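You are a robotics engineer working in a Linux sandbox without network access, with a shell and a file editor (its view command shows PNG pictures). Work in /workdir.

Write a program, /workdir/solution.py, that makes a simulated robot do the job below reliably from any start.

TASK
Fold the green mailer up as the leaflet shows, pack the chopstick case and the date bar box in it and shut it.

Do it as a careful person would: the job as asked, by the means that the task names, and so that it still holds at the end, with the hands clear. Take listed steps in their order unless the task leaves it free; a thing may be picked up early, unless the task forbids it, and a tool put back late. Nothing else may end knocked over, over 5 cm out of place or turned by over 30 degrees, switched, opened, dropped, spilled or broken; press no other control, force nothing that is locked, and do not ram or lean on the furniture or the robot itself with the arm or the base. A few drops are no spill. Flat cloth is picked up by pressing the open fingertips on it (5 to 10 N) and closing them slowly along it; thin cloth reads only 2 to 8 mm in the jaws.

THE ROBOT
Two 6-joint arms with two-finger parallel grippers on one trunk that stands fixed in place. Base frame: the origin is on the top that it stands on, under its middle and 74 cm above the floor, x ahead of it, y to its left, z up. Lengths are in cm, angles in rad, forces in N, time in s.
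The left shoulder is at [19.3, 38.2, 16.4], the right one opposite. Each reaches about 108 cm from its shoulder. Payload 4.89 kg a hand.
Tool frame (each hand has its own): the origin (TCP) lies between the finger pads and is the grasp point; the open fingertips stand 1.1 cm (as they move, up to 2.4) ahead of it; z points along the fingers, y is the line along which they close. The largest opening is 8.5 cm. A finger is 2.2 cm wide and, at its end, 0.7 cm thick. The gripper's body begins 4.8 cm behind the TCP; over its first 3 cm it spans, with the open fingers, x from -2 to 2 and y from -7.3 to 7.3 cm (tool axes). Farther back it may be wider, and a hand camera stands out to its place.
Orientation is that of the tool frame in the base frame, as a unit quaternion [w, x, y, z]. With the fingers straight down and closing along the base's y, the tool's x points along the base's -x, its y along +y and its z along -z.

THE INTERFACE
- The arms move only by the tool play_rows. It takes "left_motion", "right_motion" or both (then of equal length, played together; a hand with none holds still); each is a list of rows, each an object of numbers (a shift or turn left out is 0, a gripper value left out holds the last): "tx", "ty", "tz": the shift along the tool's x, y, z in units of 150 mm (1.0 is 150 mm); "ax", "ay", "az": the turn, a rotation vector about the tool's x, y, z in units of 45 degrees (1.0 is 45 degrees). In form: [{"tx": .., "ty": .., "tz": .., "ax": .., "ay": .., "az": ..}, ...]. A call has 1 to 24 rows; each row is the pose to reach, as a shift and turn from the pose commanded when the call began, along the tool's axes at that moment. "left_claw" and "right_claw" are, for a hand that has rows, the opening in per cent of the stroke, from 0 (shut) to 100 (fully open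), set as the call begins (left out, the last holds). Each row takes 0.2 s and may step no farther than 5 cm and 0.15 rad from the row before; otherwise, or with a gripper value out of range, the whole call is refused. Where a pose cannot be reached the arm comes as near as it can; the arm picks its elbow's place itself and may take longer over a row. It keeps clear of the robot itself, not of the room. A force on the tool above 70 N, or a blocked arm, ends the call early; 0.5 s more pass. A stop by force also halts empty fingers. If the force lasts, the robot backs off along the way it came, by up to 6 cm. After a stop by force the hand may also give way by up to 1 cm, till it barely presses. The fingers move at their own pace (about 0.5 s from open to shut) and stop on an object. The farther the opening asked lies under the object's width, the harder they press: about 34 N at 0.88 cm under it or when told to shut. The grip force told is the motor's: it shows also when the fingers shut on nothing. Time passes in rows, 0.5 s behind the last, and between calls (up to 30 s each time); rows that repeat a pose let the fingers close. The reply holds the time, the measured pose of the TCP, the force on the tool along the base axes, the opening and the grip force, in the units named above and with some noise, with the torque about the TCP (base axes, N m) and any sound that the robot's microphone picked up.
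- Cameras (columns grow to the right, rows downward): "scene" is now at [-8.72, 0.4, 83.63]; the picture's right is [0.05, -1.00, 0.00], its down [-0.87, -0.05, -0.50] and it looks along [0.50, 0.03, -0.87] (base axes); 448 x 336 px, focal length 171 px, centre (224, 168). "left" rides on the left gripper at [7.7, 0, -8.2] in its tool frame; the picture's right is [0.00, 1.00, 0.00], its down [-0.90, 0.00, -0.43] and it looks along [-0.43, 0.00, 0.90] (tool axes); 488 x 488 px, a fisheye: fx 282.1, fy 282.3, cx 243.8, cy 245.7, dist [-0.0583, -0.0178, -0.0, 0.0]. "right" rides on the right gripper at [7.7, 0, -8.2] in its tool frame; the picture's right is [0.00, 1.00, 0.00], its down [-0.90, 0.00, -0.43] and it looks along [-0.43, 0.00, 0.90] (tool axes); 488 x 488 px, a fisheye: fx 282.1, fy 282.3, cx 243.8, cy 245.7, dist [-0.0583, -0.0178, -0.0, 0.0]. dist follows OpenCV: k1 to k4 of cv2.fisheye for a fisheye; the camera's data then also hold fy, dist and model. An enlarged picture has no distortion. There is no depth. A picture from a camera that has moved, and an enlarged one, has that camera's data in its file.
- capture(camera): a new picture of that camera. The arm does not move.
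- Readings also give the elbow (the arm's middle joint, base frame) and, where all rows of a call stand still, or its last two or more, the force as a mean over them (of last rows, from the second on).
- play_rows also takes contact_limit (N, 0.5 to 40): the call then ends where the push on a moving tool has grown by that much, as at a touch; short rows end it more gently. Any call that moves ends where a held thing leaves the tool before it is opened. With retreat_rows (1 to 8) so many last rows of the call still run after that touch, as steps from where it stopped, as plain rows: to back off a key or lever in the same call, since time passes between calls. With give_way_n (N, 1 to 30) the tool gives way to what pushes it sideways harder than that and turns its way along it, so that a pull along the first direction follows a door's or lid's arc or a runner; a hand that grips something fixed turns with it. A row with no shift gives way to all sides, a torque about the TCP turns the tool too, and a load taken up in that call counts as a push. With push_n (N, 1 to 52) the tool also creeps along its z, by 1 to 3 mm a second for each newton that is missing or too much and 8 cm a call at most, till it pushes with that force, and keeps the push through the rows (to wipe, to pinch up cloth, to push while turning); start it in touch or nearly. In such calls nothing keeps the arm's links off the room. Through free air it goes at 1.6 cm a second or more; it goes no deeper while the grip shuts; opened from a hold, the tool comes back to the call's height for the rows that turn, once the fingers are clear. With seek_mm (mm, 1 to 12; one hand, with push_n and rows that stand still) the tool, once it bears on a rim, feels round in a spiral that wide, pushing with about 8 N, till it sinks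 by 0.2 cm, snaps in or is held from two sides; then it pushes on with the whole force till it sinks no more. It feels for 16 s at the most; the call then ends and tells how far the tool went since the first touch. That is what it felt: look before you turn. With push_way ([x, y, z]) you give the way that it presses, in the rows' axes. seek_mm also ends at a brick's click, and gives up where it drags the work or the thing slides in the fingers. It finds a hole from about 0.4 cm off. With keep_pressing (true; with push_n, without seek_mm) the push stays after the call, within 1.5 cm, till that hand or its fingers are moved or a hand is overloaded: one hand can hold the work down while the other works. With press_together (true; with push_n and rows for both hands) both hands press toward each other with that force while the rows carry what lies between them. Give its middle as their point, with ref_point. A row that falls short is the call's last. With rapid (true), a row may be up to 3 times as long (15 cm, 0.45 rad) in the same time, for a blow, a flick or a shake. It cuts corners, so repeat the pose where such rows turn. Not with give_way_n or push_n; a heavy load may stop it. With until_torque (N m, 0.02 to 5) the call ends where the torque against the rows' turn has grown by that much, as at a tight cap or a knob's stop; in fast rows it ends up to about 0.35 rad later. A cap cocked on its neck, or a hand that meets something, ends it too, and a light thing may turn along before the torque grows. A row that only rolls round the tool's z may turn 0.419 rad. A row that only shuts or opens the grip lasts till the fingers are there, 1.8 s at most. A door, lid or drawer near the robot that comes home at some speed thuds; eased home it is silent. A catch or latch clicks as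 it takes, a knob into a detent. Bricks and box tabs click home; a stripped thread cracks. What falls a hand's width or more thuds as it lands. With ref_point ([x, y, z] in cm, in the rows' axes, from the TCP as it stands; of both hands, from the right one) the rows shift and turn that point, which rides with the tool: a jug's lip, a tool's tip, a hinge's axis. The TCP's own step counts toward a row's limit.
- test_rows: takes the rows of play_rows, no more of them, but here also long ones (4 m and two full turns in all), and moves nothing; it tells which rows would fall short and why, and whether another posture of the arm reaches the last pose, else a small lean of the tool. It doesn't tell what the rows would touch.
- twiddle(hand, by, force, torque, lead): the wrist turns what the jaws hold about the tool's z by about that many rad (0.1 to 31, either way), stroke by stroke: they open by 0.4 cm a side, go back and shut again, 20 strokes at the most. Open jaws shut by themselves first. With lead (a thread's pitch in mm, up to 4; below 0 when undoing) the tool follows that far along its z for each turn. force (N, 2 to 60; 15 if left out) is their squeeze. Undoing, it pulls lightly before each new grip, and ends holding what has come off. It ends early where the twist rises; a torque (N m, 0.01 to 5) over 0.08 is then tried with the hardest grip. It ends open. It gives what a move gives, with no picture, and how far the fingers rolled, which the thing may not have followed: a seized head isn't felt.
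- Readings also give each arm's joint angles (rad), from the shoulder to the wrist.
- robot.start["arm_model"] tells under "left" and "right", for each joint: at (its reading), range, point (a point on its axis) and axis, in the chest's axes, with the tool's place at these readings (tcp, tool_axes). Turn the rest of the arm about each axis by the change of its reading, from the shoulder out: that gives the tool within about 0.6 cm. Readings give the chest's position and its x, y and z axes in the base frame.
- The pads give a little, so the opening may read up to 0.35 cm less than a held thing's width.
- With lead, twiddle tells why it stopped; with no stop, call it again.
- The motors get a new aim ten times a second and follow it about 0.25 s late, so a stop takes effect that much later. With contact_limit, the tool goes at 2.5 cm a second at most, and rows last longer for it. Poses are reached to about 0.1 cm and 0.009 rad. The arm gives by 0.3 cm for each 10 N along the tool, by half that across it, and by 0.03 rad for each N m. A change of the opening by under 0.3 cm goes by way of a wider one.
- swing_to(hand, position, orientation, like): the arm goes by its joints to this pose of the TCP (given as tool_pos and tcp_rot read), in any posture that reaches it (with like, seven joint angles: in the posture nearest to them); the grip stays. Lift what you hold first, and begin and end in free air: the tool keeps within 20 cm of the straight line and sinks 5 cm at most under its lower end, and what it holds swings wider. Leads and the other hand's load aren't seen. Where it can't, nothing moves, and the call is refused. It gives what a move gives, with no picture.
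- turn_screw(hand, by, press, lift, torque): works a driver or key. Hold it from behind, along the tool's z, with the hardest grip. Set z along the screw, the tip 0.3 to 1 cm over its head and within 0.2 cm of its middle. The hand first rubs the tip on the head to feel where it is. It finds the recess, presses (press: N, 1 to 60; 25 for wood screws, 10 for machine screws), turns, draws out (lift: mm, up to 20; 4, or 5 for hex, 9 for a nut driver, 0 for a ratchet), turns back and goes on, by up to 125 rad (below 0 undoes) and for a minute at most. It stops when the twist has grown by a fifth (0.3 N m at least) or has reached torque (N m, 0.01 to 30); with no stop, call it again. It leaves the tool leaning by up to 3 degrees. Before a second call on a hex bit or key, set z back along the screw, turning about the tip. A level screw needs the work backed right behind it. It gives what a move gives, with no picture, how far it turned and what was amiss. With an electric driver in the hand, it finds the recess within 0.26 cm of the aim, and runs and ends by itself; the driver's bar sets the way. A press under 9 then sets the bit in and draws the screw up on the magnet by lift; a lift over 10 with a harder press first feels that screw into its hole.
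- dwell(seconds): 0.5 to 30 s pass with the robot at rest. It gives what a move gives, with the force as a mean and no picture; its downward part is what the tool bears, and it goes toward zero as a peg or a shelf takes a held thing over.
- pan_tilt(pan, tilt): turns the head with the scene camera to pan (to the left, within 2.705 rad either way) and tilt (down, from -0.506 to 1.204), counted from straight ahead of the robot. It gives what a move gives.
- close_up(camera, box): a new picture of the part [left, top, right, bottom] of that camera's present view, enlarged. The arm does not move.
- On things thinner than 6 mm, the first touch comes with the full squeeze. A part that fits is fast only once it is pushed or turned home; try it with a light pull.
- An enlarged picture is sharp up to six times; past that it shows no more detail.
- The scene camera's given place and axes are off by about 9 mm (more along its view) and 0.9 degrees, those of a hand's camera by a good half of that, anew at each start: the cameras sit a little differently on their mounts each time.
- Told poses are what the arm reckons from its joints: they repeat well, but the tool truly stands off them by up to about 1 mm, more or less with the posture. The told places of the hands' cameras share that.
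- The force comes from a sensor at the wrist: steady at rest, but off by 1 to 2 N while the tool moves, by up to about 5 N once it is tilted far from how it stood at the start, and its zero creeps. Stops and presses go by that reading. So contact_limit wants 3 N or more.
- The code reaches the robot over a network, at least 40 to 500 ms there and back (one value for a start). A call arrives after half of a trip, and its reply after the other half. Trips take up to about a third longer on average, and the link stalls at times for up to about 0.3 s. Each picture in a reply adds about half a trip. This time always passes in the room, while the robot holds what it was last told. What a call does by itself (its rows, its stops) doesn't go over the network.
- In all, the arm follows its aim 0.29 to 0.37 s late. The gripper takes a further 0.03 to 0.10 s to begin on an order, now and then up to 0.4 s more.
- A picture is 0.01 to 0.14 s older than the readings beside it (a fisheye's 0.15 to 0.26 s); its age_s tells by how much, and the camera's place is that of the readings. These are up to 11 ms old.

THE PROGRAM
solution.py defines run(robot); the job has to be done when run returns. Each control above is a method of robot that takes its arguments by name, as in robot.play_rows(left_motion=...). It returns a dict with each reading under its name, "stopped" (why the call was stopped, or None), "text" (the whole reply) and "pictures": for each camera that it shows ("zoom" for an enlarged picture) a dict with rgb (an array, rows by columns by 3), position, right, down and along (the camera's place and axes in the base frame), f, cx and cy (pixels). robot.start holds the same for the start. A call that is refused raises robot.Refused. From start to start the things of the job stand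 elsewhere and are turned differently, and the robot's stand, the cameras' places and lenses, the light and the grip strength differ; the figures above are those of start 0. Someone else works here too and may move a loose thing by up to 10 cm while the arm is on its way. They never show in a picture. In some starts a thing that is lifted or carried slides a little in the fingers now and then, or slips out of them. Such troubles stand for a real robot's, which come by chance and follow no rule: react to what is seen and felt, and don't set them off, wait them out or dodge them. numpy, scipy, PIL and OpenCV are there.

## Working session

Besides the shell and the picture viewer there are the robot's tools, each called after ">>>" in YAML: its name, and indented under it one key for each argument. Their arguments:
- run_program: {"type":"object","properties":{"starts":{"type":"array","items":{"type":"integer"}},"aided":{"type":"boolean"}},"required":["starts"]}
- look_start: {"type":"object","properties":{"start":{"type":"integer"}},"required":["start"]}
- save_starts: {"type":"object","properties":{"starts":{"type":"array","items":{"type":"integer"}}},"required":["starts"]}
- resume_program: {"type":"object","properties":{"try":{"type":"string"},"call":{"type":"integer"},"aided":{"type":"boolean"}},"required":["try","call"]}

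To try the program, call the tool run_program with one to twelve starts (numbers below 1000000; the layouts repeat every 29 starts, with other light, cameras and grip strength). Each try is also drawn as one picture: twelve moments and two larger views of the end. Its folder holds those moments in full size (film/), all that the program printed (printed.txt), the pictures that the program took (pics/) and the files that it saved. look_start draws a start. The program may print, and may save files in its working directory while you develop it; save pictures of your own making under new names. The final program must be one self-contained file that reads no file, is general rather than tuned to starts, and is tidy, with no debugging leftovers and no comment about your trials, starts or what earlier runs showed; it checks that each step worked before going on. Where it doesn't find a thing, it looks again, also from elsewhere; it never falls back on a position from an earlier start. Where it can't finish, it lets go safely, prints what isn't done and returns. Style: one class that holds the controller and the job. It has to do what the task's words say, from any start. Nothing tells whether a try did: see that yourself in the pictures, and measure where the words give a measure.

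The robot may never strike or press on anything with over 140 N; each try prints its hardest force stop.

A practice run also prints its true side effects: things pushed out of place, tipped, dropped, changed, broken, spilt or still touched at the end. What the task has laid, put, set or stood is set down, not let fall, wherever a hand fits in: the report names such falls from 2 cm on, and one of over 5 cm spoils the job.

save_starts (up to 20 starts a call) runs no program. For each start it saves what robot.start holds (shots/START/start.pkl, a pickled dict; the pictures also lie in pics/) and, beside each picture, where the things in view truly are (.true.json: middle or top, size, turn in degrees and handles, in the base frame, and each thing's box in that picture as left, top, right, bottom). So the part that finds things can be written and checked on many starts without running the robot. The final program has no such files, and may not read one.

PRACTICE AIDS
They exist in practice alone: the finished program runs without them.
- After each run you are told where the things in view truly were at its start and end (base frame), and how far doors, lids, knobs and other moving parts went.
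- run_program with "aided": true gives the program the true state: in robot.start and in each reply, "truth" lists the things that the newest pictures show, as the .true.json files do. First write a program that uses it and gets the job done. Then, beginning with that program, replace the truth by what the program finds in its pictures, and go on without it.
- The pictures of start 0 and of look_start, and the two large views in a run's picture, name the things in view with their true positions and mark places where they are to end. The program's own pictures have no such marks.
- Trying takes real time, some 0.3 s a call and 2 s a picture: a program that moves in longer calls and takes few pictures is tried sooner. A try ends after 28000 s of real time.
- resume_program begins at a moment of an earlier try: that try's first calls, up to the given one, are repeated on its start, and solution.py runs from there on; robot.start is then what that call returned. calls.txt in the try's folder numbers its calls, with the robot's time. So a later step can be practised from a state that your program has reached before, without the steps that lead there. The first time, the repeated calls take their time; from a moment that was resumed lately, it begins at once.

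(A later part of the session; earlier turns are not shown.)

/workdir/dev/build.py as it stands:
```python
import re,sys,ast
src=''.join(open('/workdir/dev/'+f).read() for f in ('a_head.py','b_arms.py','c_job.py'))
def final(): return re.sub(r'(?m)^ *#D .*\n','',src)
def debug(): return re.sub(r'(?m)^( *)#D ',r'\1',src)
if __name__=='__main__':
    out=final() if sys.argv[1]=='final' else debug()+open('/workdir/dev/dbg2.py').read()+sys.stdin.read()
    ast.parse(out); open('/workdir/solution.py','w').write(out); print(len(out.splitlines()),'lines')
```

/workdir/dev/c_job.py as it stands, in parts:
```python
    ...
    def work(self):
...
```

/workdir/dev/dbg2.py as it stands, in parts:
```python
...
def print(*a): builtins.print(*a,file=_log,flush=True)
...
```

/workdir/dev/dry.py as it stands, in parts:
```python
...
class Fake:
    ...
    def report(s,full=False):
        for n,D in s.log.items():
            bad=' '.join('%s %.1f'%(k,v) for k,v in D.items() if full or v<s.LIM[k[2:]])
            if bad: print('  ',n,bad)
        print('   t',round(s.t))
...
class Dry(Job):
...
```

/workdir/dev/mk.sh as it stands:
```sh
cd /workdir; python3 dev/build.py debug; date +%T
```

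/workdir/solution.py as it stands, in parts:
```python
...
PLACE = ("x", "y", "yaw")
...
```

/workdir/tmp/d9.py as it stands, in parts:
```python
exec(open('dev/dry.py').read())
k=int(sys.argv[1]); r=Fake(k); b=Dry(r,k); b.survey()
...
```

```bash
cd /workdir && cat > tmp/dB.py <<'EOF'
exec(open('dev/dry.py').read())
LEAF=True; Fake.LIM.update(y=-47,x=-62,elx=-22)
src=build.final().split('\n')
for k in map(int,sys.argv[1:]):
    r=Fake(k); b=Dry(r,k); print(k,[b.folds[k] for k in PLACE])
    b.work()
    print(k,b.notes,b.folds['flip']); r.report()
    for k,v in getattr(r,'why',{}).items(): print(k,v[0],v[1],v[3],src[v[2][0]-1].strip()[:60])
EOF
python3 tmp/dB.py 15 23 25 | sed -e 's/array//g' -e 's/  */ /g'
```

```text
15 [10.0, -17.4, -99.0]
15 [('y', ([ 20., -44.]), 'shove', ([ 17., -51.]), 'room 5.6'), ('y', ([ 17., -51.]), 'shove', ([ 21., -41.]), 'room 1.5'), ('y', ([ 21., -41., 68.]), (40, 1)), -46, ('r', ([ 24., 13., -168.]), (25, 0)), 35] -1.0
 0:survey l.y -50.0 r.y -88.7
 1:clear_bench l.y -50.6 r.m 0.7 r.y -63.0
 2:park r.y -50.0 l.y -48.5
 3:turn_round r.m -6.2 r.elx -28.6 r.y -58.8 r.q6 -57.4
 4:park r.y -59.7 r.q6 -57.4 r.mast 4.1 r.other 4.2 r.wrist 6.6 l.other 8.2 l.wrist 8.2
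 5:fetch l.m 1.0 l.y -55.0 l.mast 6.7
 6:break_back r.y -47.8
 7:fold_back l.leaf 1.5 r.elx -22.1 r.y -61.1
 8:fold_front l.leaf 1.4
 10:tuck_ears r.leaf 0.9 r.m 0.6
 12:tuck_ears l.leaf 0.9 l.m 0.7
 16:roll_side r.y -49.4
 22:pack_bar l.y -50.6 r.y -54.2
 23:park l.y -49.3
 24:pack l.y -50.6 r.y -50.6
 25:park r.y -49.3
 26:fold_flap l.leaf 1.5 l.y -52.3
 28:fold_wings r.leaf -5.2 r.elx -25.7 l.leaf -5.2 l.elx -25.7
 29:park r.leaf -4.5 l.leaf -4.5
 30:tuck_flap r.m -1.0 r.elx -26.9 r.y -57.8 r.mast 9.9 l.y -49.1 l.mast 10.6
 31:park r.elx -26.3 r.y -55.3
 t 766
('7:fold_back', 'l') 1.5 (-8, ([51., 2., 11.])) [44. 4. 6.] self.tilt(np.linspace(30, 0, 8))
('8:fold_front', 'l') 1.4 (-10, ([44., 6., 2.])) [43. 6. 4.] self.reach(hand, front(22), 11, 0)
('10:tuck_ears', 'r') 0.9 (-7, ([ 48., -17., 7.])) [ 40. -15. 4.] self.tuck_ear(side, end)
('12:tuck_ears', 'l') 0.9 (-9, ([48., 17., 7.])) [40. 15. 4.] self.tuck_ear(side, end)
('26:fold_flap', 'l') 1.5 (24, ([46., 4., 16.])) [20. 4. 19.] self.go(hand, [pinch(flap) for flap in sweep(start, 100, 6)]
('28:fold_wings', 'l') -5.2 (24, ([58., 11., 20.])) [32. 12. 13.] self.go_both({self.hand(side): [shifted(self.aim[self.hand(s
('28:fold_wings', 'r') -5.2 (24, ([ 58., -11., 20.])) [ 32. -12. 13.] self.go_both({self.hand(side): [shifted(self.aim[self.hand(s
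('29:park', 'r') -4.5 (24, ([ 58., -15., 21.])) [ 32. -16. 14.] self.go(hand, self.over(hand, [pose], 14), 0)
('29:park', 'l') -4.5 (24, ([58., 15., 21.])) [32. 16. 14.] self.go(hand, self.over(hand, [pose], 14), 0)
23 [11.6, -23.3, -94.0]
23 [('r', ([20., 17., 71.]), (25, 0)), 35] -1.0
 0:survey l.y -50.0 r.y -88.7
 1:clear_bench l.y -50.6 r.y -50.6
 2:park r.y -50.0 l.y -48.5
 3:turn_round r.m -5.2 r.elx -22.8 r.y -58.3 r.q6 -54.7
 4:park r.y -59.1 r.q6 -54.7 r.mast 4.7 r.other 4.9 r.wrist 6.7 l.other 7.5 l.wrist 7.5
 5:fetch l.y -53.9 l.mast 7.7
 6:break_back r.y -47.8
 7:fold_back l.leaf 1.5 r.elx -22.1 r.y -61.1
 8:fold_front l.leaf 1.4
 10:tuck_ears r.leaf 0.9 r.m 0.7
 12:tuck_ears l.leaf 0.9 l.m 0.7
 16:roll_side r.y -49.4
 22:pack_bar l.y -50.6 r.y -53.3
 23:park l.y -49.3
 24:pack l.y -50.6 r.y -50.6
 25:park r.y -49.3
 26:fold_flap l.leaf 1.6 l.y -52.3
 28:fold_wings r.leaf -5.2 r.elx -25.7 l.leaf -5.2 l.elx -25.7
 29:park r.leaf -4.5 l.leaf -4.5
 30:tuck_flap r.m -1.0 r.elx -26.9 r.y -57.8 r.mast 9.9 l.y -49.1 l.mast 10.6
 31:park r.elx -26.4 r.y -55.3
 t 731
('7:fold_back', 'l') 1.5 (-8, ([51., 2., 11.])) [44. 4. 6.] self.tilt(np.linspace(30, 0, 8))
('8:fold_front', 'l') 1.4 (-10, ([44., 6., 2.])) [43. 6. 4.] self.reach(hand, front(22), 11, 0)
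('10:tuck_ears', 'r') 0.9 (-7, ([ 48., -17., 7.])) [ 40. -15. 4.] self.tuck_ear(side, end)
('12:tuck_ears', 'l') 0.9 (-9, ([48., 17., 7.])) [40. 15. 4.] self.tuck_ear(side, end)
('26:fold_flap', 'l') 1.6 (24, ([46., 4., 16.])) [20. 4. 19.] self.go(hand, [pinch(flap) for flap in sweep(start, 100, 6)]
('28:fold_wings', 'l') -5.2 (24, ([58., 11., 20.])) [32. 12. 13.] self.go_both({self.hand(side): [shifted(self.aim[self.hand(s
('28:fold_wings', 'r') -5.2 (24, ([ 58., -11., 20.])) [ 32. -12. 13.] self.go_both({self.hand(side): [shifted(self.aim[self.hand(s
('29:park', 'r') -4.5 (24, ([ 58., -15., 21.])) [ 32. -16. 14.] self.go(hand, self.over(hand, [pose], 14), 0)
('29:park', 'l') -4.5 (24, ([58., 15., 21.])) [32. 16. 14.] self.go(hand, self.over(hand, [pose], 14), 0)
25 [12.1, 18.0, -99.0]
25 [('y', ([ 29., -9., -10.]), (25, 0)), -35] 1.0
 0:survey l.y -77.8 r.y -50.0
 1:clear_bench l.y -50.6 r.y -50.6
 2:park l.y -50.0 r.y -48.5
 3:turn_round l.m -1.7 l.y -58.2 l.q6 -54.4
 4:park l.y -59.0 l.q6 -54.4 l.other 4.8 l.wrist 6.7 r.other 7.4 r.wrist 7.4
 5:fetch r.y -53.7 r.mast 8.2
 6:break_back l.y -47.8
 7:fold_back r.leaf 1.5 l.elx -22.0 l.y -61.1
 8:fold_front r.leaf 1.4
 10:tuck_ears l.leaf 0.9 l.m 0.7
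 12:tuck_ears r.leaf 0.9 r.m 0.6
 16:roll_side l.y -49.4
 22:pack_bar l.y -50.6 r.y -50.6
 23:park l.y -49.3
 24:pack l.y -55.7 r.y -50.6
 25:park r.y -49.3
 26:fold_flap r.leaf 1.6 r.y -52.3
 28:fold_wings l.leaf -5.2 l.elx -25.7 r.leaf -5.2 r.elx -25.7
 29:park l.leaf -4.5 r.leaf -4.5
 30:tuck_flap l.m -0.9 l.elx -26.8 l.y -57.9 l.mast 9.9 r.y -49.1 r.mast 10.6
 31:park l.elx -26.3 l.y -55.4
 t 720
('7:fold_back', 'r') 1.5 (-6, ([51., -2., 11.])) [44. -4. 6.] self.tilt(np.linspace(30, 0, 8))
('8:fold_front', 'r') 1.4 (-10, ([44., -6., 2.])) [43. -6. 4.] self.reach(hand, front(22), 11, 0)
('10:tuck_ears', 'l') 0.9 (-9, ([48., 17., 7.])) [40. 15. 4.] self.tuck_ear(side, end)
('12:tuck_ears', 'r') 0.9 (-7, ([ 48., -17., 7.])) [ 40. -15. 4.] self.tuck_ear(side, end)
('26:fold_flap', 'r') 1.6 (24, ([46., -4., 16.])) [20. -4. 19.] self.go(hand, [pinch(flap) for flap in sweep(start, 100, 6)]
('28:fold_wings', 'l') -5.2 (24, ([58., 11., 20.])) [32. 12. 13.] self.go_both({self.hand(side): [shifted(self.aim[self.hand(s
('28:fold_wings', 'r') -5.2 (24, ([ 58., -11., 20.])) [ 32. -12. 13.] self.go_both({self.hand(side): [shifted(self.aim[self.hand(s
('29:park', 'l') -4.5 (24, ([58., 15., 21.])) [32. 16. 14.] self.go(hand, self.over(hand, [pose], 14), 0)
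('29:park', 'r') -4.5 (24, ([ 58., -15., 21.])) [ 32. -16. 14.] self.go(hand, self.over(hand, [pose], 14), 0)
```

>>> look_start:
  start: 15

```text
clock: 0.0
left_tool_pos: [47.49, -0.83, 29.02]
left_tcp_rot: [0.001, 0.0, 1.0, 0.0]
left_contact_force: [0.0, 0.0, 0.0]
left_ft_torque: [0.0, 0.0, 0.0]
left_gripper_width: 8.53
left_grip_force: 0.1
left_joint angles: [0.574, 0.218, 0.0, 1.473, 1.691, 1.571, 0.574]
left_elbow: [13.31, 36.4, 57.89]
right_tool_pos: [20.72, -92.27, 27.29]
right_tcp_rot: [0.0, 0.0, 1.0, 0.0]
right_contact_force: [0.0, 0.0, 0.0]
right_ft_torque: [0.0, 0.0, 0.0]
right_gripper_width: 8.53
right_grip_force: 0.1
right_joint angles: [-1.545, 0.051, 0.0, 1.709, 1.759, 1.571, -1.545]
right_elbow: [6.79, -44.1, 58.79]
chest position: [0.01, 0.02, 16.39]
chest axes: [[1.0, 0.0004, 0.0], [-0.0004, 1.0, 0.0], [0.0, 0.0, 1.0]]
head pan, tilt: [-0.284, 1.234]
pictures: runs/042_start15/pics/000_scene.png, runs/042_start15/pics/000_right.png, runs/042_start15/pics/000_left.png
```

View /workdir/runs/042_start15/pics/000_scene.png

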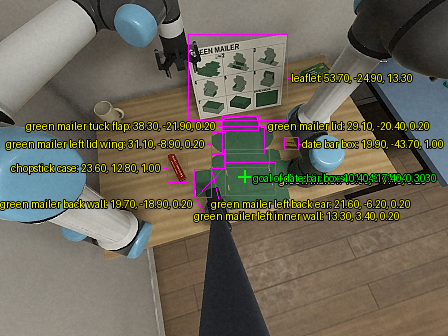

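```bash
cd /workdir && df -h . | tail -1; du -sh runs; bash dev/mk.sh < tmp/full.txt
cat > dev/brief.sh <<'EOF'
cd /workdir; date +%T; for D in $(ls -d runs/${1}_*/); do echo "== $D $(grep -E '^-- ' $D/log.txt | tail -1)"; grep -E -A${3:-0} "^(TROUBLE|FAILED|GLANCE|Starting|Stopped|STOP)|LOST|!!" $D/log.txt | grep -v -E "^--$|left the tool|!! heard" | sed -e 's/: /:/g' -e "s/'//g" -e 's/, /,/g' -e 's/  */ /g' -e 's/\[ /[/g' -e 's/ \]/]/g' | cut -c1-${2:-170} | head -${4:-8}; done
EOF
```

```text
/dev/vda        252G  2.4G   79G   3% /
906M	runs
1374 lines
19:37:32
```

>>> run_program:
  starts: [46,47,29,31,38,39,41,42,43,45,55,56]
  aided: true

```text
start 46: the program ran to its end; ended at 236 s after 175 calls; force stops 0; side effects: none; picture: runs/043_start46/film.png
truly, at the start (base frame, cm): green mailer middle [28.4, -8.7, 0.2], turned 64.0 degrees; chopstick case middle [18.8, -42.3, 1.0], turned 93.0 degrees; green mailer inside top [28.0, -8.5, 0.3], turned 64.0 degrees; date bar box middle [3.2, 21.0, 1.0], turned -24.0 degrees; green mailer right front ear middle [42.6, -1.3, 0.2], turned to -0.0 degrees (shut 90.0, open 0.0); green mailer right outer wall middle [34.3, 3.7, 0.2], turned to 0.0 degrees (shut 90.0, open 0.0); green mailer right wall top middle [36.0, 7.0, 0.2], turned to 0.0 degrees (shut 90.0, open 0.0); green mailer right inner wall middle [37.5, 10.2, 0.2], turned to 0.0 degrees (shut 90.0, open 0.0); green mailer front wall middle [37.1, -12.9, 0.2], turned to 0.0 degrees (shut 90.0, open 0.0); green mailer right back ear middle [25.3, 7.1, 0.2], turned to 0.0 degrees (shut 90.0, open 0.0); green mailer back wall middle [19.6, -4.4, 0.2], turned to -0.0 degrees (shut 90.0, open 0.0); green mailer left front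 ear middle [31.4, -24.5, 0.2], turned to -0.0 degrees (shut 90.0, open 0.0); green mailer left outer wall middle [22.4, -21.0, 0.2], turned to 0.0 degrees (shut 90.0, open 0.0); green mailer right lid wing middle [16.0, 10.4, 0.2], turned to 0.0 degrees (shut 90.0, open 0.0)
truly, at the end (base frame, cm): green mailer middle [28.4, -8.7, 0.2], turned 64.0 degrees; chopstick case middle [18.9, -50.9, 1.0], turned 91.0 degrees; green mailer inside top [28.0, -8.5, 0.3], turned 64.0 degrees; date bar box middle [29.0, 35.0, 1.0], turned 0.0 degrees; green mailer left front ear middle [31.4, -24.5, 0.2], turned to -0.0 degrees (shut 90.0, open 0.0); green mailer front wall middle [37.1, -12.9, 0.2], turned to 0.0 degrees (shut 90.0, open 0.0); green mailer right inner wall middle [37.5, 10.2, 0.2], turned to 0.0 degrees (shut 90.0, open 0.0); green mailer right wall top middle [36.0, 7.0, 0.2], turned to 0.0 degrees (shut 90.0, open 0.0); green mailer left outer wall middle [22.4, -21.0, 0.2], turned to 0.0 degrees (shut 90.0, open 0.0); green mailer left wall top middle [20.8, -24.3, 0.2], turned to 0.0 degrees (shut 90.0, open 0.0); green mailer right outer wall middle [34.3, 3.7, 0.2], turned to 0.0 degrees (shut 90.0, open 0.0); green mailer right back ear middle [25.3, 7.1, 0.2], turned to 0.0 degrees (shut 90.0, open 0.0); green mailer left inner wall middle [19.2, -27.6, 0.2], turned to 0.0 degrees (shut 90.0, open 0.0); green mailer right front ear middle [42.6, -1.3, 0.2], turned to -0.0 degrees (shut 90.0, open 0.0); green mailer left back ear middle [14.1, -16.0, 0.2], turned to 0.0 degrees (shut 90.0, open 0.0); green mailer right lid wing middle [16.0, 10.4, 0.2], turned to 0.0 degrees (shut 90.0, open 0.0)
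truly, parts that move: green mailer right front ear turns from 90 (shut) to 0 (open) degrees: -0 at the start, -0 to -0 on the way, -0 at the end; green mailer right outer wall turns from 90 (shut) to 0 (open) degrees: 0 at the start, 0 to 0 on the way, 0 at the end; green mailer right wall top turns from 90 (shut) to 0 (open) degrees: 0 at the start, 0 to 0 on the way, 0 at the end; green mailer right inner wall turns from 90 (shut) to 0 (open) degrees: 0 at the start, 0 to 0 on the way, 0 at the end; green mailer front wall turns from 90 (shut) to 0 (open) degrees: 0 at the start, 0 to 0 on the way, 0 at the end; green mailer right back ear turns from 90 (shut) to 0 (open) degrees: 0 at the start, 0 to 0 on the way, 0 at the end; green mailer back wall turns from 90 (shut) to 0 (open) degrees: -0 at the start, -0 to -0 on the way, -0 at the end; green mailer left front ear turns from 90 (shut) to 0 (open) degrees: -0 at the start, -0 to -0 on the way, -0 at the end

start 47: the program ran to its end; ended at 477 s after 279 calls; force stops 0; side effects: none; picture: runs/043_start47/film.png
truly, at the start (base frame, cm): green mailer middle [28.6, -6.3, 0.2], turned 125.0 degrees; chopstick case middle [33.9, -60.1, 1.0], turned 35.0 degrees; green mailer inside top [28.2, -6.5, 0.3], turned 125.0 degrees; date bar box middle [14.2, 24.2, 1.0], turned 177.0 degrees; green mailer left front ear middle [43.8, -11.4, 0.2], turned to -0.0 degrees (shut 90.0, open 0.0); green mailer front wall middle [36.6, -0.7, 0.2], turned to 0.0 degrees (shut 90.0, open 0.0); green mailer left outer wall middle [36.4, -17.5, 0.2], turned to 0.0 degrees (shut 90.0, open 0.0); green mailer left wall top middle [38.5, -20.6, 0.2], turned to 0.0 degrees (shut 90.0, open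 0.0); green mailer right front ear middle [29.1, 9.8, 0.2], turned to -0.0 degrees (shut 90.0, open 0.0); green mailer left inner wall middle [40.6, -23.5, 0.2], turned to 0.0 degrees (shut 90.0, open 0.0); green mailer right outer wall middle [20.8, 5.0, 0.2], turned to 0.0 degrees (shut 90.0, open 0.0); green mailer left back ear middle [28.0, -22.3, 0.2], turned to 0.0 degrees (shut 90.0, open 0.0); green mailer back wall middle [20.6, -11.9, 0.2], turned to -0.0 degrees (shut 90.0, open 0.0); green mailer right wall top middle [18.7, 8.0, 0.2], turned to 0.0 degrees (shut 90.0, open 0.0); green mailer right inner wall middle [16.6, 11.0, 0.2], turned to 0.0 degrees (shut 90.0, open 0.0); green mailer right back ear middle [13.3, -1.2, 0.2], turned to 0.0 degrees (shut 90.0, open 0.0)
truly, at the end (base frame, cm): green mailer middle [65.5, -31.2, -64.2], turned 106.0 degrees; chopstick case middle [33.9, -60.1, 1.0], turned 35.0 degrees; green mailer inside top [65.9, -31.1, -64.0], turned 106.0 degrees; date bar box middle [29.0, 35.0, 1.0], turned -180.0 degrees
truly, parts that move: green mailer left front ear turns from 90 (shut) to 0 (open) degrees: -0 at the start, -12.5 to 160.1 on the way, 89.5 at the end; green mailer front wall turns from 90 (shut) to 0 (open) degrees: 0 at the start, 0 to 141 on the way, 84.3 at the end; green mailer left outer wall turns from 90 (shut) to 0 (open) degrees: 0 at the start, -0.1 to 90.4 on the way, 89.7 at the end; green mailer left wall top turns from 90 (shut) to 0 (open) degrees: 0 at the start, 0 to 86 on the way, 83.7 at the end; green mailer right front ear turns from 90 (shut) to 0 (open) degrees: -0 at the start, -12.5 to 158.7 on the way, 90.3 at the end; green mailer left inner wall turns from 90 (shut) to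 0 (open) degrees: 0 at the start, 0 to 154.2 on the way, 96.7 at the end; green mailer right outer wall turns from 90 (shut) to 0 (open) degrees: 0 at the start, -0.1 to 88.5 on the way, 46.6 at the end; green mailer left back ear turns from 90 (shut) to 0 (open) degrees: 0 at the start, 0 to 150.4 on the way, 89.6 at the end

start 29: the program ran to its end; ended at 498 s after 308 calls; force stops 1, the hardest at 70 N; side effects: none; picture: runs/043_start29/film.png
truly, at the start (base frame, cm): green mailer middle [25.3, 2.1, 0.2], turned 79.0 degrees; chopstick case middle [20.5, -36.6, 1.0], turned 145.0 degrees; green mailer inside top [24.9, 2.2, 0.3], turned 79.0 degrees; date bar box middle [19.1, 33.5, 1.0], turned 45.0 degrees
truly, at the end (base frame, cm): green mailer middle [67.9, -29.2, -64.4], turned 107.0 degrees; chopstick case middle [28.9, -35.0, 1.0], turned 180.0 degrees; green mailer inside top [68.3, -29.1, -64.2], turned 107.0 degrees; date bar box middle [29.3, 43.9, 1.0], turned 46.0 degrees
truly, parts that move: green mailer right inner wall turns from 90 (shut) to 0 (open) degrees: 0 at the start, 0 to 154.2 on the way, 89 at the end; green mailer right wall top turns from 90 (shut) to 0 (open) degrees: 0 at the start, -0.1 to 25.8 on the way, 11.4 at the end; green mailer right front ear turns from 90 (shut) to 0 (open) degrees: -0 at the start, -10.2 to 158.3 on the way, 90 at the end; green mailer left front ear turns from 90 (shut) to 0 (open) degrees: -0 at the start, -10.2 to 157.9 on the way, 89.5 at the end; green mailer right outer wall turns from 90 (shut) to 0 (open) degrees: 0 at the start, -0.1 to 89 on the way, 46 at the end; green mailer left outer wall turns from 90 (shut) to 0 (open) degrees: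 0 at the start, -0.1 to 90.4 on the way, 89.7 at the end; green mailer right back ear turns from 90 (shut) to 0 (open) degrees: 0 at the start, 0 to 151.3 on the way, 85.7 at the end; green mailer front wall turns from 90 (shut) to 0 (open) degrees: 0 at the start, 0 to 139.9 on the way, 84.1 at the end

start 31: the program ran to its end; ended at 480 s after 265 calls; force stops 0; side effects: none; picture: runs/043_start31/film.png
truly, at the start (base frame, cm): green mailer middle [24.6, -4.5, 0.2], turned 110.0 degrees; chopstick case middle [22.0, -38.6, 1.0], turned -6.0 degrees; green mailer inside top [24.2, -4.7, 0.3], turned 110.0 degrees; date bar box middle [8.9, 26.8, 1.0], turned 23.0 degrees; green mailer front wall middle [33.7, -1.3, 0.2], turned to 0.0 degrees (shut 90.0, open 0.0); green mailer left front ear middle [37.9, -13.4, 0.2], turned to -0.0 degrees (shut 90.0, open 0.0); green mailer right front ear middle [29.3, 10.8, 0.2], turned to -0.0 degrees (shut 90.0, open 0.0); green mailer left outer wall middle [29.2, -17.4, 0.2], turned to 0.0 degrees (shut 90.0, open 0.0); green mailer left wall top middle [30.4, -20.9, 0.2], turned to 0.0 degrees (shut 90.0, open 0.0); green mailer right outer wall middle [20.0, 8.4, 0.2], turned to 0.0 degrees (shut 90.0, open 0.0)
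truly, at the end (base frame, cm): green mailer middle [72.8, -33.9, -64.3], turned 145.0 degrees; chopstick case middle [22.0, -38.6, 1.0], turned -6.0 degrees; green mailer inside top [73.0, -33.6, -64.0], turned 145.0 degrees; date bar box middle [29.0, 35.0, 1.0], turned 0.0 degrees
truly, parts that move: green mailer front wall turns from 90 (shut) to 0 (open) degrees: 0 at the start, 0 to 140.6 on the way, 84.3 at the end; green mailer left front ear turns from 90 (shut) to 0 (open) degrees: -0 at the start, -11.8 to 159.2 on the way, 89.5 at the end; green mailer right front ear turns from 90 (shut) to 0 (open) degrees: -0 at the start, -11.8 to 161.2 on the way, 91.6 at the end; green mailer left outer wall turns from 90 (shut) to 0 (open) degrees: 0 at the start, -0.1 to 90.4 on the way, 89.7 at the end; green mailer left wall top turns from 90 (shut) to 0 (open) degrees: 0 at the start, -0.3 to 85.7 on the way, 81.5 at the end; green mailer right outer wall turns from 90 (shut) to 0 (open) degrees: 0 at the start, 0 to 88.1 on the way, 46.3 at the end; green mailer left inner wall turns from 90 (shut) to 0 (open) degrees: 0 at the start, -0.1 to 154.2 on the way, 98.8 at the end; green mailer left back ear turns from 90 (shut) to 0 (open) degrees: 0 at the start, 0 to 150.4 on the way, 89.6 at the end

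start 38: the program ran to its end; ended at 495 s after 289 calls; force stops 1, the hardest at 70 N; side effects: none; picture: runs/043_start38/film.png
truly, at the start (base frame, cm): green mailer middle [24.8, 11.2, 0.2], turned 94.0 degrees; chopstick case middle [8.2, -22.8, 1.0], turned -163.0 degrees; green mailer inside top [24.5, 11.2, 0.3], turned 94.0 degrees; date bar box middle [26.0, 46.2, 1.0], turned 144.0 degrees; green mailer left front ear middle [35.4, -0.9, 0.2], turned to -0.0 degrees (shut 90.0, open 0.0); green mailer front wall middle [34.5, 11.9, 0.2], turned to 0.0 degrees (shut 90.0, open 0.0); green mailer right front ear middle [33.5, 24.7, 0.2], turned to -0.0 degrees (shut 90.0, open 0.0); green mailer left outer wall middle [25.9, -2.5, 0.2], turned to 0.0 degrees (shut 90.0, open 0.0); green mailer left wall top middle [26.2, -6.1, 0.2], turned to 0.0 degrees (shut 90.0, open 0.0); green mailer left inner wall middle [26.4, -9.8, 0.2], turned to 0.0 degrees (shut 90.0, open 0.0); green mailer right outer wall middle [23.8, 24.9, 0.2], turned to 0.0 degrees (shut 90.0, open 0.0); green mailer left back ear middle [16.2, -2.4, 0.2], turned to 0.0 degrees (shut 90.0, open 0.0); green mailer back wall middle [15.1, 10.5, 0.2], turned to -0.0 degrees (shut 90.0, open 0.0); green mailer right wall top middle [23.5, 28.5, 0.2], turned to 0.0 degrees (shut 90.0, open 0.0); green mailer right inner wall middle [23.3, 32.1, 0.2], turned to 0.0 degrees (shut 90.0, open 0.0); green mailer right back ear middle [14.3, 23.3, 0.2], turned to 0.0 degrees (shut 90.0, open 0.0)
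truly, at the end (base frame, cm): green mailer middle [62.0, -44.0, -64.2], turned 129.0 degrees; chopstick case middle [29.0, -35.0, 1.0], turned 180.0 degrees; green mailer inside top [62.3, -43.8, -63.9], turned 129.0 degrees; date bar box middle [26.0, 46.2, 1.0], turned 144.0 degrees
truly, parts that move: green mailer left front ear turns from 90 (shut) to 0 (open) degrees: -0 at the start, -11.4 to 159.5 on the way, 89.5 at the end; green mailer front wall turns from 90 (shut) to 0 (open) degrees: 0 at the start, 0 to 140.4 on the way, 84.5 at the end; green mailer right front ear turns from 90 (shut) to 0 (open) degrees: -0 at the start, -11.4 to 158.2 on the way, 90.2 at the end; green mailer left outer wall turns from 90 (shut) to 0 (open) degrees: 0 at the start, 0 to 90.4 on the way, 89.6 at the end; green mailer left wall top turns from 90 (shut) to 0 (open) degrees: 0 at the start, 0 to 88.5 on the way, 87.6 at the end; green mailer left inner wall turns from 90 (shut) to 0 (open) degrees: 0 at the start, 0 to 154.2 on the way, 92.8 at the end; green mailer right outer wall turns from 90 (shut) to 0 (open) degrees: 0 at the start, -0.1 to 88.2 on the way, 45.6 at the end; green mailer left back ear turns from 90 (shut) to 0 (open) degrees: 0 at the start, 0 to 151.3 on the way, 89.6 at the end

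start 39: the program ran to its end; ended at 445 s after 268 calls; force stops 0; side effects: none; picture: runs/043_start39/film.png
truly, at the start (base frame, cm): green mailer middle [22.9, 7.7, 0.2], turned 82.0 degrees; chopstick case middle [6.3, -20.8, 1.0], turned -78.0 degrees; green mailer inside top [22.5, 7.7, 0.3], turned 82.0 degrees; date bar box middle [24.0, 44.3, 1.0], turned 54.0 degrees; green mailer front wall middle [32.6, 6.3, 0.2], turned to 0.0 degrees (shut 90.0, open 0.0); green mailer left front ear middle [30.6, -6.4, 0.2], turned to -0.0 degrees (shut 90.0, open 0.0); green mailer right front ear middle [34.3, 19.0, 0.2], turned to -0.0 degrees (shut 90.0, open 0.0); green mailer left outer wall middle [21.0, -5.9, 0.2], turned to 0.0 degrees (shut 90.0, open 0.0); green mailer left wall top middle [20.5, -9.5, 0.2], turned to 0.0 degrees (shut 90.0, open 0.0); green mailer right outer wall middle [24.9, 21.2, 0.2], turned to 0.0 degrees (shut 90.0, open 0.0); green mailer left inner wall middle [20.0, -13.1, 0.2], turned to 0.0 degrees (shut 90.0, open 0.0); green mailer right wall top middle [25.4, 24.9, 0.2], turned to 0.0 degrees (shut 90.0, open 0.0); orange lipstick middle [10.0, 122.0, 3.2], turned 90.0 degrees; green mailer right inner wall middle [25.9, 28.5, 0.2], turned to 0.0 degrees (shut 90.0, open 0.0); green mailer back wall middle [13.3, 9.1, 0.2], turned to -0.0 degrees (shut 90.0, open 0.0); green mailer left back ear middle [11.6, -3.7, 0.2], turned to 0.0 degrees (shut 90.0, open 0.0)
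truly, at the end (base frame, cm): green mailer middle [49.6, -20.7, -64.2], turned 57.0 degrees; chopstick case middle [29.0, -35.0, 1.0], turned 180.0 degrees; green mailer inside top [49.9, -20.9, -63.9], turned 57.0 degrees; date bar box middle [28.9, 40.0, 1.0], turned 0.0 degrees
truly, parts that move: green mailer front wall turns from 90 (shut) to 0 (open) degrees: 0 at the start, 0 to 141.1 on the way, 84 at the end; green mailer left front ear turns from 90 (shut) to 0 (open) degrees: -0 at the start, -12.8 to 160.7 on the way, 89.6 at the end; green mailer right front ear turns from 90 (shut) to 0 (open) degrees: -0 at the start, -12.8 to 159.9 on the way, 90.9 at the end; green mailer left outer wall turns from 90 (shut) to 0 (open) degrees: 0 at the start, -0.1 to 90.4 on the way, 89.7 at the end; green mailer left wall top turns from 90 (shut) to 0 (open) degrees: 0 at the start, 0 to 80.3 on the way, 78.4 at the end; green mailer right outer wall turns from 90 (shut) to 0 (open) degrees: 0 at the start, -0.1 to 88.4 on the way, 46.2 at the end; green mailer left inner wall turns from 90 (shut) to 0 (open) degrees: 0 at the start, 0 to 154.2 on the way, 101.9 at the end; green mailer right wall top turns from 90 (shut) to 0 (open) degrees: 0 at the start, -0.1 to 25.8 on the way, 11.5 at the end

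start 41: the program ran to its end; ended at 663 s after 305 calls; force stops 1, the hardest at 70 N; side effects: none; picture: runs/043_start41/film.png
truly, at the start (base frame, cm): green mailer middle [24.9, 0.6, 0.2], turned 83.0 degrees; chopstick case middle [3.7, -27.5, 1.0], turned 166.0 degrees; green mailer inside top [24.5, 0.7, 0.3], turned 83.0 degrees; date bar box middle [29.0, 41.9, 1.0], turned 20.0 degrees; green mailer right front ear middle [36.0, 12.2, 0.2], turned to -0.0 degrees (shut 90.0, open 0.0); green mailer right inner wall middle [27.4, 21.5, 0.2], turned to 0.0 degrees (shut 90.0, open 0.0); green mailer right wall top middle [27.0, 17.9, 0.2], turned to 0.0 degrees (shut 90.0, open 0.0); green mailer right outer wall middle [26.5, 14.2, 0.2], turned to 0.0 degrees (shut 90.0, open 0.0)
truly, at the end (base frame, cm): green mailer middle [54.4, -39.6, -64.3], turned 132.0 degrees; chopstick case middle [28.9, -35.0, 1.0], turned -180.0 degrees; green mailer inside top [54.7, -39.3, -64.0], turned 132.0 degrees; date bar box middle [29.0, 41.9, 1.0], turned 20.0 degrees
truly, parts that move: green mailer right front ear turns from 90 (shut) to 0 (open) degrees: -0 at the start, -11.3 to 160.1 on the way, 92.3 at the end; green mailer right inner wall turns from 90 (shut) to 0 (open) degrees: 0 at the start, -0.1 to 154.2 on the way, 90.1 at the end; green mailer right wall top turns from 90 (shut) to 0 (open) degrees: 0 at the start, -0.1 to 25.8 on the way, 11.8 at the end; green mailer right outer wall turns from 90 (shut) to 0 (open) degrees: 0 at the start, 0 to 89 on the way, 47.3 at the end; green mailer left front ear turns from 90 (shut) to 0 (open) degrees: -0 at the start, -11.3 to 159.6 on the way, 89.5 at the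 end; green mailer left inner wall turns from 90 (shut) to 0 (open) degrees: 0 at the start, 0 to 154.2 on the way, 94.7 at the end; green mailer left wall top turns from 90 (shut) to 0 (open) degrees: 0 at the start, -0.1 to 87 on the way, 85.7 at the end; green mailer left outer wall turns from 90 (shut) to 0 (open) degrees: 0 at the start, -0.1 to 90.4 on the way, 89.6 at the end

start 42: the program ran to its end; ended at 511 s after 278 calls; force stops 0; side effects: none; picture: runs/043_start42/film.png
truly, at the start (base frame, cm): green mailer middle [26.2, 4.2, 0.2], turned 107.0 degrees; chopstick case middle [20.8, -36.7, 1.0], turned 30.0 degrees; green mailer inside top [25.8, 4.1, 0.3], turned 107.0 degrees; date bar box middle [4.8, 26.1, 1.0], turned 28.0 degrees; green mailer left inner wall middle [32.3, -15.9, 0.2], turned to 0.0 degrees (shut 90.0, open 0.0); green mailer left front ear middle [39.1, -5.3, 0.2], turned to -0.0 degrees (shut 90.0, open 0.0); green mailer left wall top middle [31.2, -12.4, 0.2], turned to 0.0 degrees (shut 90.0, open 0.0)
truly, at the end (base frame, cm): green mailer middle [58.1, -37.8, -64.3], turned 153.0 degrees; chopstick case middle [20.8, -36.7, 1.0], turned 30.0 degrees; green mailer inside top [58.3, -37.5, -64.0], turned 153.0 degrees; date bar box middle [28.8, 35.0, 1.0], turned 0.0 degrees
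truly, parts that move: green mailer left inner wall turns from 90 (shut) to 0 (open) degrees: 0 at the start, 0 to 154.2 on the way, 95.3 at the end; green mailer left front ear turns from 90 (shut) to 0 (open) degrees: -0 at the start, -11.1 to 159.3 on the way, 89.5 at the end; green mailer left wall top turns from 90 (shut) to 0 (open) degrees: 0 at the start, 0 to 86.4 on the way, 85.1 at the end; green mailer right front ear turns from 90 (shut) to 0 (open) degrees: -0 at the start, -11.1 to 159.3 on the way, 91.1 at the end; green mailer right inner wall turns from 90 (shut) to 0 (open) degrees: 0 at the start, 0 to 154.2 on the way, 89.3 at the end; green mailer right wall top turns from 90 (shut) to 0 (open) degrees: 0 at the start, -0.3 to 25.3 on the way, 11.2 at the end; green mailer right outer wall turns from 90 (shut) to 0 (open) degrees: 0 at the start, -0.1 to 88.5 on the way, 46.8 at the end; green mailer front wall turns from 90 (shut) to 0 (open) degrees: 0 at the start, 0 to 140.3 on the way, 84.4 at the end

start 43: the program ran to its end; ended at 518 s after 295 calls; force stops 0; side effects: none; picture: runs/043_start43/film.png
truly, at the start (base frame, cm): green mailer middle [25.2, -12.0, 0.2], turned 98.0 degrees; chopstick case middle [29.8, -53.3, 1.0], turned 125.0 degrees; green mailer inside top [24.8, -12.0, 0.3], turned 98.0 degrees; date bar box middle [19.4, 31.2, 1.0], turned -180.0 degrees; green mailer front wall middle [34.9, -10.7, 0.2], turned to 0.0 degrees (shut 90.0, open 0.0); green mailer right front ear middle [33.0, 2.0, 0.2], turned to -0.0 degrees (shut 90.0, open 0.0); green mailer left front ear middle [36.5, -23.5, 0.2], turned to -0.0 degrees (shut 90.0, open 0.0); green mailer right outer wall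 middle [23.4, 1.6, 0.2], turned to 0.0 degrees (shut 90.0, open 0.0); green mailer right wall top middle [22.9, 5.2, 0.2], turned to 0.0 degrees (shut 90.0, open 0.0); green mailer right inner wall middle [22.4, 8.8, 0.2], turned to 0.0 degrees (shut 90.0, open 0.0); green mailer left outer wall middle [27.0, -25.6, 0.2], turned to 0.0 degrees (shut 90.0, open 0.0); green mailer left wall top middle [27.5, -29.2, 0.2], turned to 0.0 degrees (shut 90.0, open 0.0); green mailer back wall middle [15.5, -13.3, 0.2], turned to -0.0 degrees (shut 90.0, open 0.0); green mailer right back ear middle [14.0, -0.5, 0.2], turned to 0.0 degrees (shut 90.0, open 0.0); green mailer left inner wall middle [28.0, -32.8, 0.2], turned to 0.0 degrees (shut 90.0, open 0.0); green mailer left back ear middle [17.4, -26.0, 0.2], turned to 0.0 degrees (shut 90.0, open 0.0)
truly, at the end (base frame, cm): chopstick case middle [29.8, -53.3, 1.0], turned 125.0 degrees; date bar box middle [22.1, 37.1, 1.0], turned -177.0 degrees
truly, parts that move: green mailer front wall turns from 90 (shut) to 0 (open) degrees: 0 at the start, 0 to 139.4 on the way, 84.2 at the end; green mailer right front ear turns from 90 (shut) to 0 (open) degrees: -0 at the start, -9.2 to 160.5 on the way, 91.3 at the end; green mailer left front ear turns from 90 (shut) to 0 (open) degrees: -0 at the start, -9.2 to 160.8 on the way, 89.5 at the end; green mailer right outer wall turns from 90 (shut) to 0 (open) degrees: 0 at the start, 0 to 88.1 on the way, 45.6 at the end; green mailer right wall top turns from 90 (shut) to 0 (open) degrees: 0 at the start, -0.1 to 25.8 on the way, 11.6 at the end; green mailer right inner wall turns from 90 (shut) to 0 (open) degrees: 0 at the start, -0.1 to 154.2 on the way, 89.1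 at the end; green mailer left outer wall turns from 90 (shut) to 0 (open) degrees: 0 at the start, -0.1 to 90.4 on the way, 89.7 at the end; green mailer left wall top turns from 90 (shut) to 0 (open) degrees: 0 at the start, -0.1 to 83.2 on the way, 81.9 at the end

start 45: the program ran to its end; ended at 169 s after 117 calls; force stops 0; side effects: none; picture: runs/043_start45/film.png
truly, at the start (base frame, cm): green mailer middle [21.5, 2.3, 0.2], turned 72.0 degrees; chopstick case middle [13.5, -28.6, 1.0], turned -35.0 degrees; green mailer inside top [21.1, 2.4, 0.3], turned 72.0 degrees; date bar box middle [32.9, 35.9, 1.0], turned 33.0 degrees; green mailer right front ear middle [34.7, 11.4, 0.2], turned to -0.0 degrees (shut 90.0, open 0.0); green mailer right inner wall middle [28.1, 22.2, 0.2], turned to 0.0 degrees (shut 90.0, open 0.0); green mailer front wall middle [30.8, -0.8, 0.2], turned to 0.0 degrees (shut 90.0, open 0.0); green mailer right wall top middle [27.0, 18.8, 0.2], turned to 0.0 degrees (shut 90.0, open 0.0); green mailer left front ear middle [26.6, -13.0, 0.2], turned to -0.0 degrees (shut 90.0, open 0.0); green mailer right outer wall middle [25.8, 15.3, 0.2], turned to 0.0 degrees (shut 90.0, open 0.0)
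truly, at the end (base frame, cm): green mailer middle [21.5, 2.3, 0.2], turned 72.0 degrees; chopstick case middle [13.5, -28.6, 1.0], turned -35.0 degrees; green mailer inside top [21.1, 2.4, 0.3], turned 72.0 degrees; date bar box middle [32.9, 35.9, 1.0], turned 33.0 degrees; green mailer right inner wall middle [28.1, 22.2, 0.2], turned to 0.0 degrees (shut 90.0, open 0.0); green mailer right front ear middle [34.7, 11.4, 0.2], turned to -0.0 degrees (shut 90.0, open 0.0); green mailer right wall top middle [27.0, 18.8, 0.2], turned to 0.0 degrees (shut 90.0, open 0.0); green mailer right outer wall middle [25.8, 15.3, 0.2], turned to 0.0 degrees (shut 90.0, open 0.0); green mailer left front ear middle [26.6, -13.0, 0.2], turned to -0.0 degrees (shut 90.0, open 0.0); green mailer right back ear middle [16.4, 17.5, 0.2], turned to 0.0 degrees (shut 90.0, open 0.0); green mailer front wall middle [30.8, -0.8, 0.2], turned to 0.0 degrees (shut 90.0, open 0.0); green mailer left wall top middle [16.1, -14.2, 0.2], turned to 0.0 degrees (shut 90.0, open 0.0); green mailer left inner wall middle [14.9, -17.7, 0.2], turned to 0.0 degrees (shut 90.0, open 0.0); green mailer left outer wall middle [17.2, -10.8, 0.2], turned to 0.0 degrees (shut 90.0, open 0.0); green mailer back wall middle [12.3, 5.3, 0.2], turned to -0.0 degrees (shut 90.0, open 0.0); green mailer right lid wing middle [6.8, 19.5, 0.2], turned to 0.0 degrees (shut 90.0, open 0.0)
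truly, parts that move: green mailer right front ear turns from 90 (shut) to 0 (open) degrees: -0 at the start, -0 to -0 on the way, -0 at the end; green mailer right inner wall turns from 90 (shut) to 0 (open) degrees: 0 at the start, 0 to 0 on the way, 0 at the end; green mailer front wall turns from 90 (shut) to 0 (open) degrees: 0 at the start, 0 to 0 on the way, 0 at the end; green mailer right wall top turns from 90 (shut) to 0 (open) degrees: 0 at the start, 0 to 0 on the way, 0 at the end; green mailer left front ear turns from 90 (shut) to 0 (open) degrees: -0 at the start, -0 to -0 on the way, -0 at the end; green mailer right outer wall turns from 90 (shut) to 0 (open) degrees: 0 at the start, 0 to 0 on the way, 0 at the end; green mailer right back ear turns from 90 (shut) to 0 (open) degrees: 0 at the start, 0 to 0 on the way, 0 at the end; green mailer left inner wall turns from 90 (shut) to 0 (open) degrees: 0 at the start, 0 to 0 on the way, 0 at the end

start 55: the program ran to its end; ended at 496 s after 297 calls; force stops 0; side effects: none; picture: runs/043_start55/film.png
truly, at the start (base frame, cm): green mailer middle [21.6, 3.8, 0.2], turned 92.0 degrees; chopstick case middle [19.6, -33.0, 1.0], turned -61.0 degrees; green mailer inside top [21.2, 3.8, 0.3], turned 92.0 degrees; date bar box middle [31.7, 33.7, 1.0], turned 55.0 degrees; green mailer right front ear middle [30.7, 17.1, 0.2], turned to -0.0 degrees (shut 90.0, open 0.0); green mailer left front ear middle [31.8, -8.6, 0.2], turned to -0.0 degrees (shut 90.0, open 0.0); green mailer right inner wall middle [20.7, 24.8, 0.2], turned to 0.0 degrees (shut 90.0, open 0.0)
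truly, at the end (base frame, cm): green mailer middle [59.5, -46.5, -64.5], turned 164.0 degrees; chopstick case middle [28.9, -35.0, 1.0], turned 0.0 degrees; green mailer inside top [59.6, -46.2, -64.3], turned 164.0 degrees; date bar box middle [29.0, 35.0, 1.0], turned 0.0 degrees
truly, parts that move: green mailer right front ear turns from 90 (shut) to 0 (open) degrees: -0 at the start, -10.2 to 159.4 on the way, 90.9 at the end; green mailer left front ear turns from 90 (shut) to 0 (open) degrees: -0 at the start, -10.2 to 159 on the way, 89.5 at the end; green mailer right inner wall turns from 90 (shut) to 0 (open) degrees: 0 at the start, 0 to 154.2 on the way, 89 at the end; green mailer right wall top turns from 90 (shut) to 0 (open) degrees: 0 at the start, -0.1 to 25.8 on the way, 11.4 at the end; green mailer left inner wall turns from 90 (shut) to 0 (open) degrees: -0 at the start, -0 to 154.2 on the way, 97.1 at the end; green mailer right outer wall turns from 90 (shut) to 0 (open) degrees: 0 at the start, -0.1 to 88.6 on the way, 46.6 at the end; green mailer left wall top turns from 90 (shut) to 0 (open) degrees: -0 at the start, -0 to 85.3 on the way, 83.2 at the end; green mailer front wall turns from 90 (shut) to 0 (open) degrees: 0 at the start, 0 to 139.9 on the way, 84.3 at the end

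start 56: the program ran to its end; ended at 191 s after 112 calls; force stops 1, the hardest at 70 N; side effects: none; picture: runs/043_start56/film.png
truly, at the start (base frame, cm): green mailer middle [28.6, -5.1, 0.2], turned 67.0 degrees; chopstick case middle [28.5, -36.7, 1.0], turned 162.0 degrees; green mailer inside top [28.2, -5.0, 0.3], turned 67.0 degrees; date bar box middle [1.4, 19.9, 1.0], turned 26.0 degrees; green mailer right front ear middle [42.5, 2.9, 0.2], turned to -0.0 degrees (shut 90.0, open 0.0); green mailer right inner wall middle [36.8, 14.2, 0.2], turned to 0.0 degrees (shut 90.0, open 0.0); green mailer right wall top middle [35.4, 10.9, 0.2], turned to 0.0 degrees (shut 90.0, open 0.0); green mailer right outer wall middle [34.0, 7.5, 0.2], turned to 0.0 degrees (shut 90.0, open 0.0); green mailer front wall middle [37.5, -8.9, 0.2], turned to 0.0 degrees (shut 90.0, open 0.0)
truly, at the end (base frame, cm): green mailer middle [86.4, -4.9, -67.8], turned 142.0 degrees; chopstick case middle [28.5, -36.7, 1.0], turned 162.0 degrees; green mailer inside top [86.7, -4.6, -67.9], turned 142.0 degrees; date bar box middle [28.7, 35.1, 1.0], turned -179.0 degrees
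truly, parts that move: green mailer right front ear turns from 90 (shut) to 0 (open) degrees: -0 at the start, -0 to 0.4 on the way, 0.3 at the end; green mailer right inner wall turns from 90 (shut) to 0 (open) degrees: 0 at the start, 0 to 0 on the way, -0 at the end; green mailer right wall top turns from 90 (shut) to 0 (open) degrees: 0 at the start, -0.4 to 0 on the way, -0.4 at the end; green mailer right outer wall turns from 90 (shut) to 0 (open) degrees: 0 at the start, -0.6 to 1.8 on the way, -0.6 at the end; green mailer front wall turns from 90 (shut) to 0 (open) degrees: 0 at the start, 0 to 90.2 on the way, 86.5 at the end; green mailer left front ear turns from 90 (shut) to 0 (open) degrees: -0 at the start, -0 to -0 on the way, 0 at the end; green mailer left wall top turns from 90 (shut) to 0 (open) degrees: 0 at the start, -0.6 to 3.6 on the way, -0.6 at the end; green mailer left inner wall turns from 90 (shut) to 0 (open) degrees: 0 at the start, 0 to 5.9 on the way, -0 at the end
```

```bash
cd /workdir && bash dev/brief.sh 043 150 0 5
```

```text
20:04:06
== runs/043_start29/ -- 6 done t=429.9
STOP stopped in row 3 (left hand):the force on the tool passed its limit at 70 N (the readings are from after the 
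 !! stops so far 1,the hardest at 70 N
Starting a step again:a move of the right hand was cut short
TROUBLE t=168 [fold_walls:997,fold_front:978,reach:409,go:389,must:263]
 !! stops so far 1,the hardest at 70 N
== runs/043_start31/ -- 6 done t=405.2
LOOK14 t=455 42.8 -8.4 121.6 err [12.13 -1.4]121.6 tilt 31 ag 0.02 LOST [(4,132),(0,9),(1,47)] front:100/84 back:101/88 fe+:109/92 o+:120/ i+:84/ fe-:
Starting a step again:the mailer is not as it should be
TROUBLE t=455 [look:605,must:263]
LOOK15 t=467 46.0 -20.4 136.0 err [28.64 8.92]-9.0 tilt 128 ag 0.07 LOST [(14,175),(0,0),(18,165)] front:120/ back:80/ o+:134/ i+:130/ c [4.6 29.8 1.]
Stopped because the mailer is not as it should be. Not done:crease a side wall; roll a side wall over its ears; pack the date bar box; pack the chopst
== runs/043_start38/ -- 6 done t=424.0
STOP stopped in row 3 (left hand):the force on the tool passed its limit at 70 N (the readings are from after the 
 !! stops so far 1,the hardest at 70 N
Starting a step again:a move of the right hand was cut short
TROUBLE t=158 [fold_walls:997,fold_front:978,reach:409,go:389,must:263]
 !! stops so far 1,the hardest at 70 N
== runs/043_start39/ -- 6 done t=376.4
LOOK16 t=423 29.4 0.9 88.6 err [18.8 19.1]88.6 tilt 24 ag 0.00 LOST [(0,130),(0,2),(2,72)] front:52/84 back:121/88 fe+:97/91 be+:98/86 o+:130/ i+:84/ 
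Starting a step again:the mailer is not as it should be
TROUBLE t=423 [look:605,must:263]
LOOK17 t=434 29.4 0.9 88.6 err [21.06 20.76]31.6 tilt 127 ag 0.00 LOST [(0,182),(30,89),(0,41)] front:90/ back:110/ o+:130/ i+:84/ 
Stopped because the mailer is not as it should be. Not done:crease a side wall; roll a side wall over its ears; pack the date bar box; pack the chopst
== runs/043_start41/ -- 6 done t=560.7
STOP stopped in row 7 (left hand):the force on the tool passed its limit at 70 N (the readings are from after the 
 !! stops so far 1,the hardest at 70 N
Starting a step again:a move of the right hand was cut short
TROUBLE t=230 [fold_walls:997,fold_front:978,reach:409,go:389,must:263]
 !! stops so far 1,the hardest at 70 N
== runs/043_start42/ -- 6 done t=430.3
LOOK16 t=484 42.5 -11.1 133.8 err [9.19 -1.22]133.8 tilt 24 ag 0.02 LOST [(3,126),(0,0),(10,72)] front:110/84 back:113/87 fe+:103/91 be+:100/85 o+:130
Starting a step again:the mailer is not as it should be
TROUBLE t=484 [look:605,must:263]
LOOK17 t=498 42.5 -11.1 134.3 err [29.97 -7.46]-18.7 tilt 126 ag 0.00 LOST [(0,130),(0,0),(13,144)] front:130/ back:78/ o+:130/ i+:130/ c [-3.1 33.4 1
Stopped because the mailer is not as it should be. Not done:crease a side wall; roll a side wall over its ears; pack the date bar box; pack the chopst
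== runs/043_start43/ -- 6 done t=446.2
Starting a step again:a side walls tabs have not clicked home
TROUBLE t=375 [roll_side:1128,must:263]
GLANCE t=396 ag 0.79 moved 0.0 err [-0.03 0.01]-1.0 [(105,28)] fe+:100/92 fe-:99/86 t-:85/34 i-:95/78
LOOK14 t=494 28.1 0.2 91.9 err [19.59 19.27]91.9 tilt 24 ag 0.00 LOST [(8,123),(0,49),(2,62)] front:27/84 back:124/87 fe+:100/91 o+:130/46 i+:86/89 fe
Starting a step again:the mailer is not as it should be
== runs/043_start45/ -- 0 done t=19.7
Starting a step again:the date bar box was not found
TROUBLE t=35 [clear_bench:768,ready:754,find:650]
Starting a step again:the date bar box was not found
TROUBLE t=69 [clear_bench:768,ready:754,find:650]
Starting a step again:the date bar box was not found
== runs/043_start46/ -- 0 done t=20.8
Starting a step again:the chopstick case was not found
TROUBLE t=87 [clear_bench:768,ready:754,find:650]
Starting a step again:the chopstick case was not found
TROUBLE t=126 [clear_bench:768,ready:754,find:650]
Starting a step again:the chopstick case was not found
== runs/043_start47/ -- 6 done t=405.4
Starting a step again:the front wall is not in the jaws
TROUBLE t=86 [fold_walls:990,fetch:910,pinch:399,note_load:344,must:263]
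LOOK15 t=453 29.4 0.0 89.2 err [18.06 18.85]89.2 tilt 24 ag 0.00 LOST [(7,143),(0,42),(2,61)] front:17/84 back:125/88 fe+:100/90 o+:130/ i+:86/89 fe-:
Starting a step again:the mailer is not as it should be
TROUBLE t=453 [look:605,must:263]
== runs/043_start55/ -- 6 done t=421.5
LOOK19 t=472 29.3 -0.2 88.3 err [17.91 19.2]88.3 tilt 24 ag 0.00 LOST [(10,150),(0,25),(2,99)] front:87/84 back:120/89 fe+:98/91 o+:130/ i+:90/ fe-:99
Starting a step again:the mailer is not as it should be
TROUBLE t=472 [look:605,must:263]
LOOK20 t=484 29.3 -0.2 88.3 err [45.35 31.52]-75.7 tilt 124 ag 0.00 LOST [(0,199),(29,67),(0,144)] front:87/ back:110/ o+:130/ i+:90/ 
Stopped because the mailer is not as it should be. Not done:crease a side wall; roll a side wall over its ears; pack the date bar box; pack the chopst
== runs/043_start56/ -- 1 done t=65.6
STOP stopped in row 1 (right hand):the force on the tool passed its limit at 70 N (the readings are from after the
 !! stops so far 1,the hardest at 70 N
Starting a step again:a move of the right hand was cut short
TROUBLE t=165 [fold_walls:997,fold_front:978,reach:413,go:389,must:263]
 !! stops so far 1,the hardest at 70 N
```

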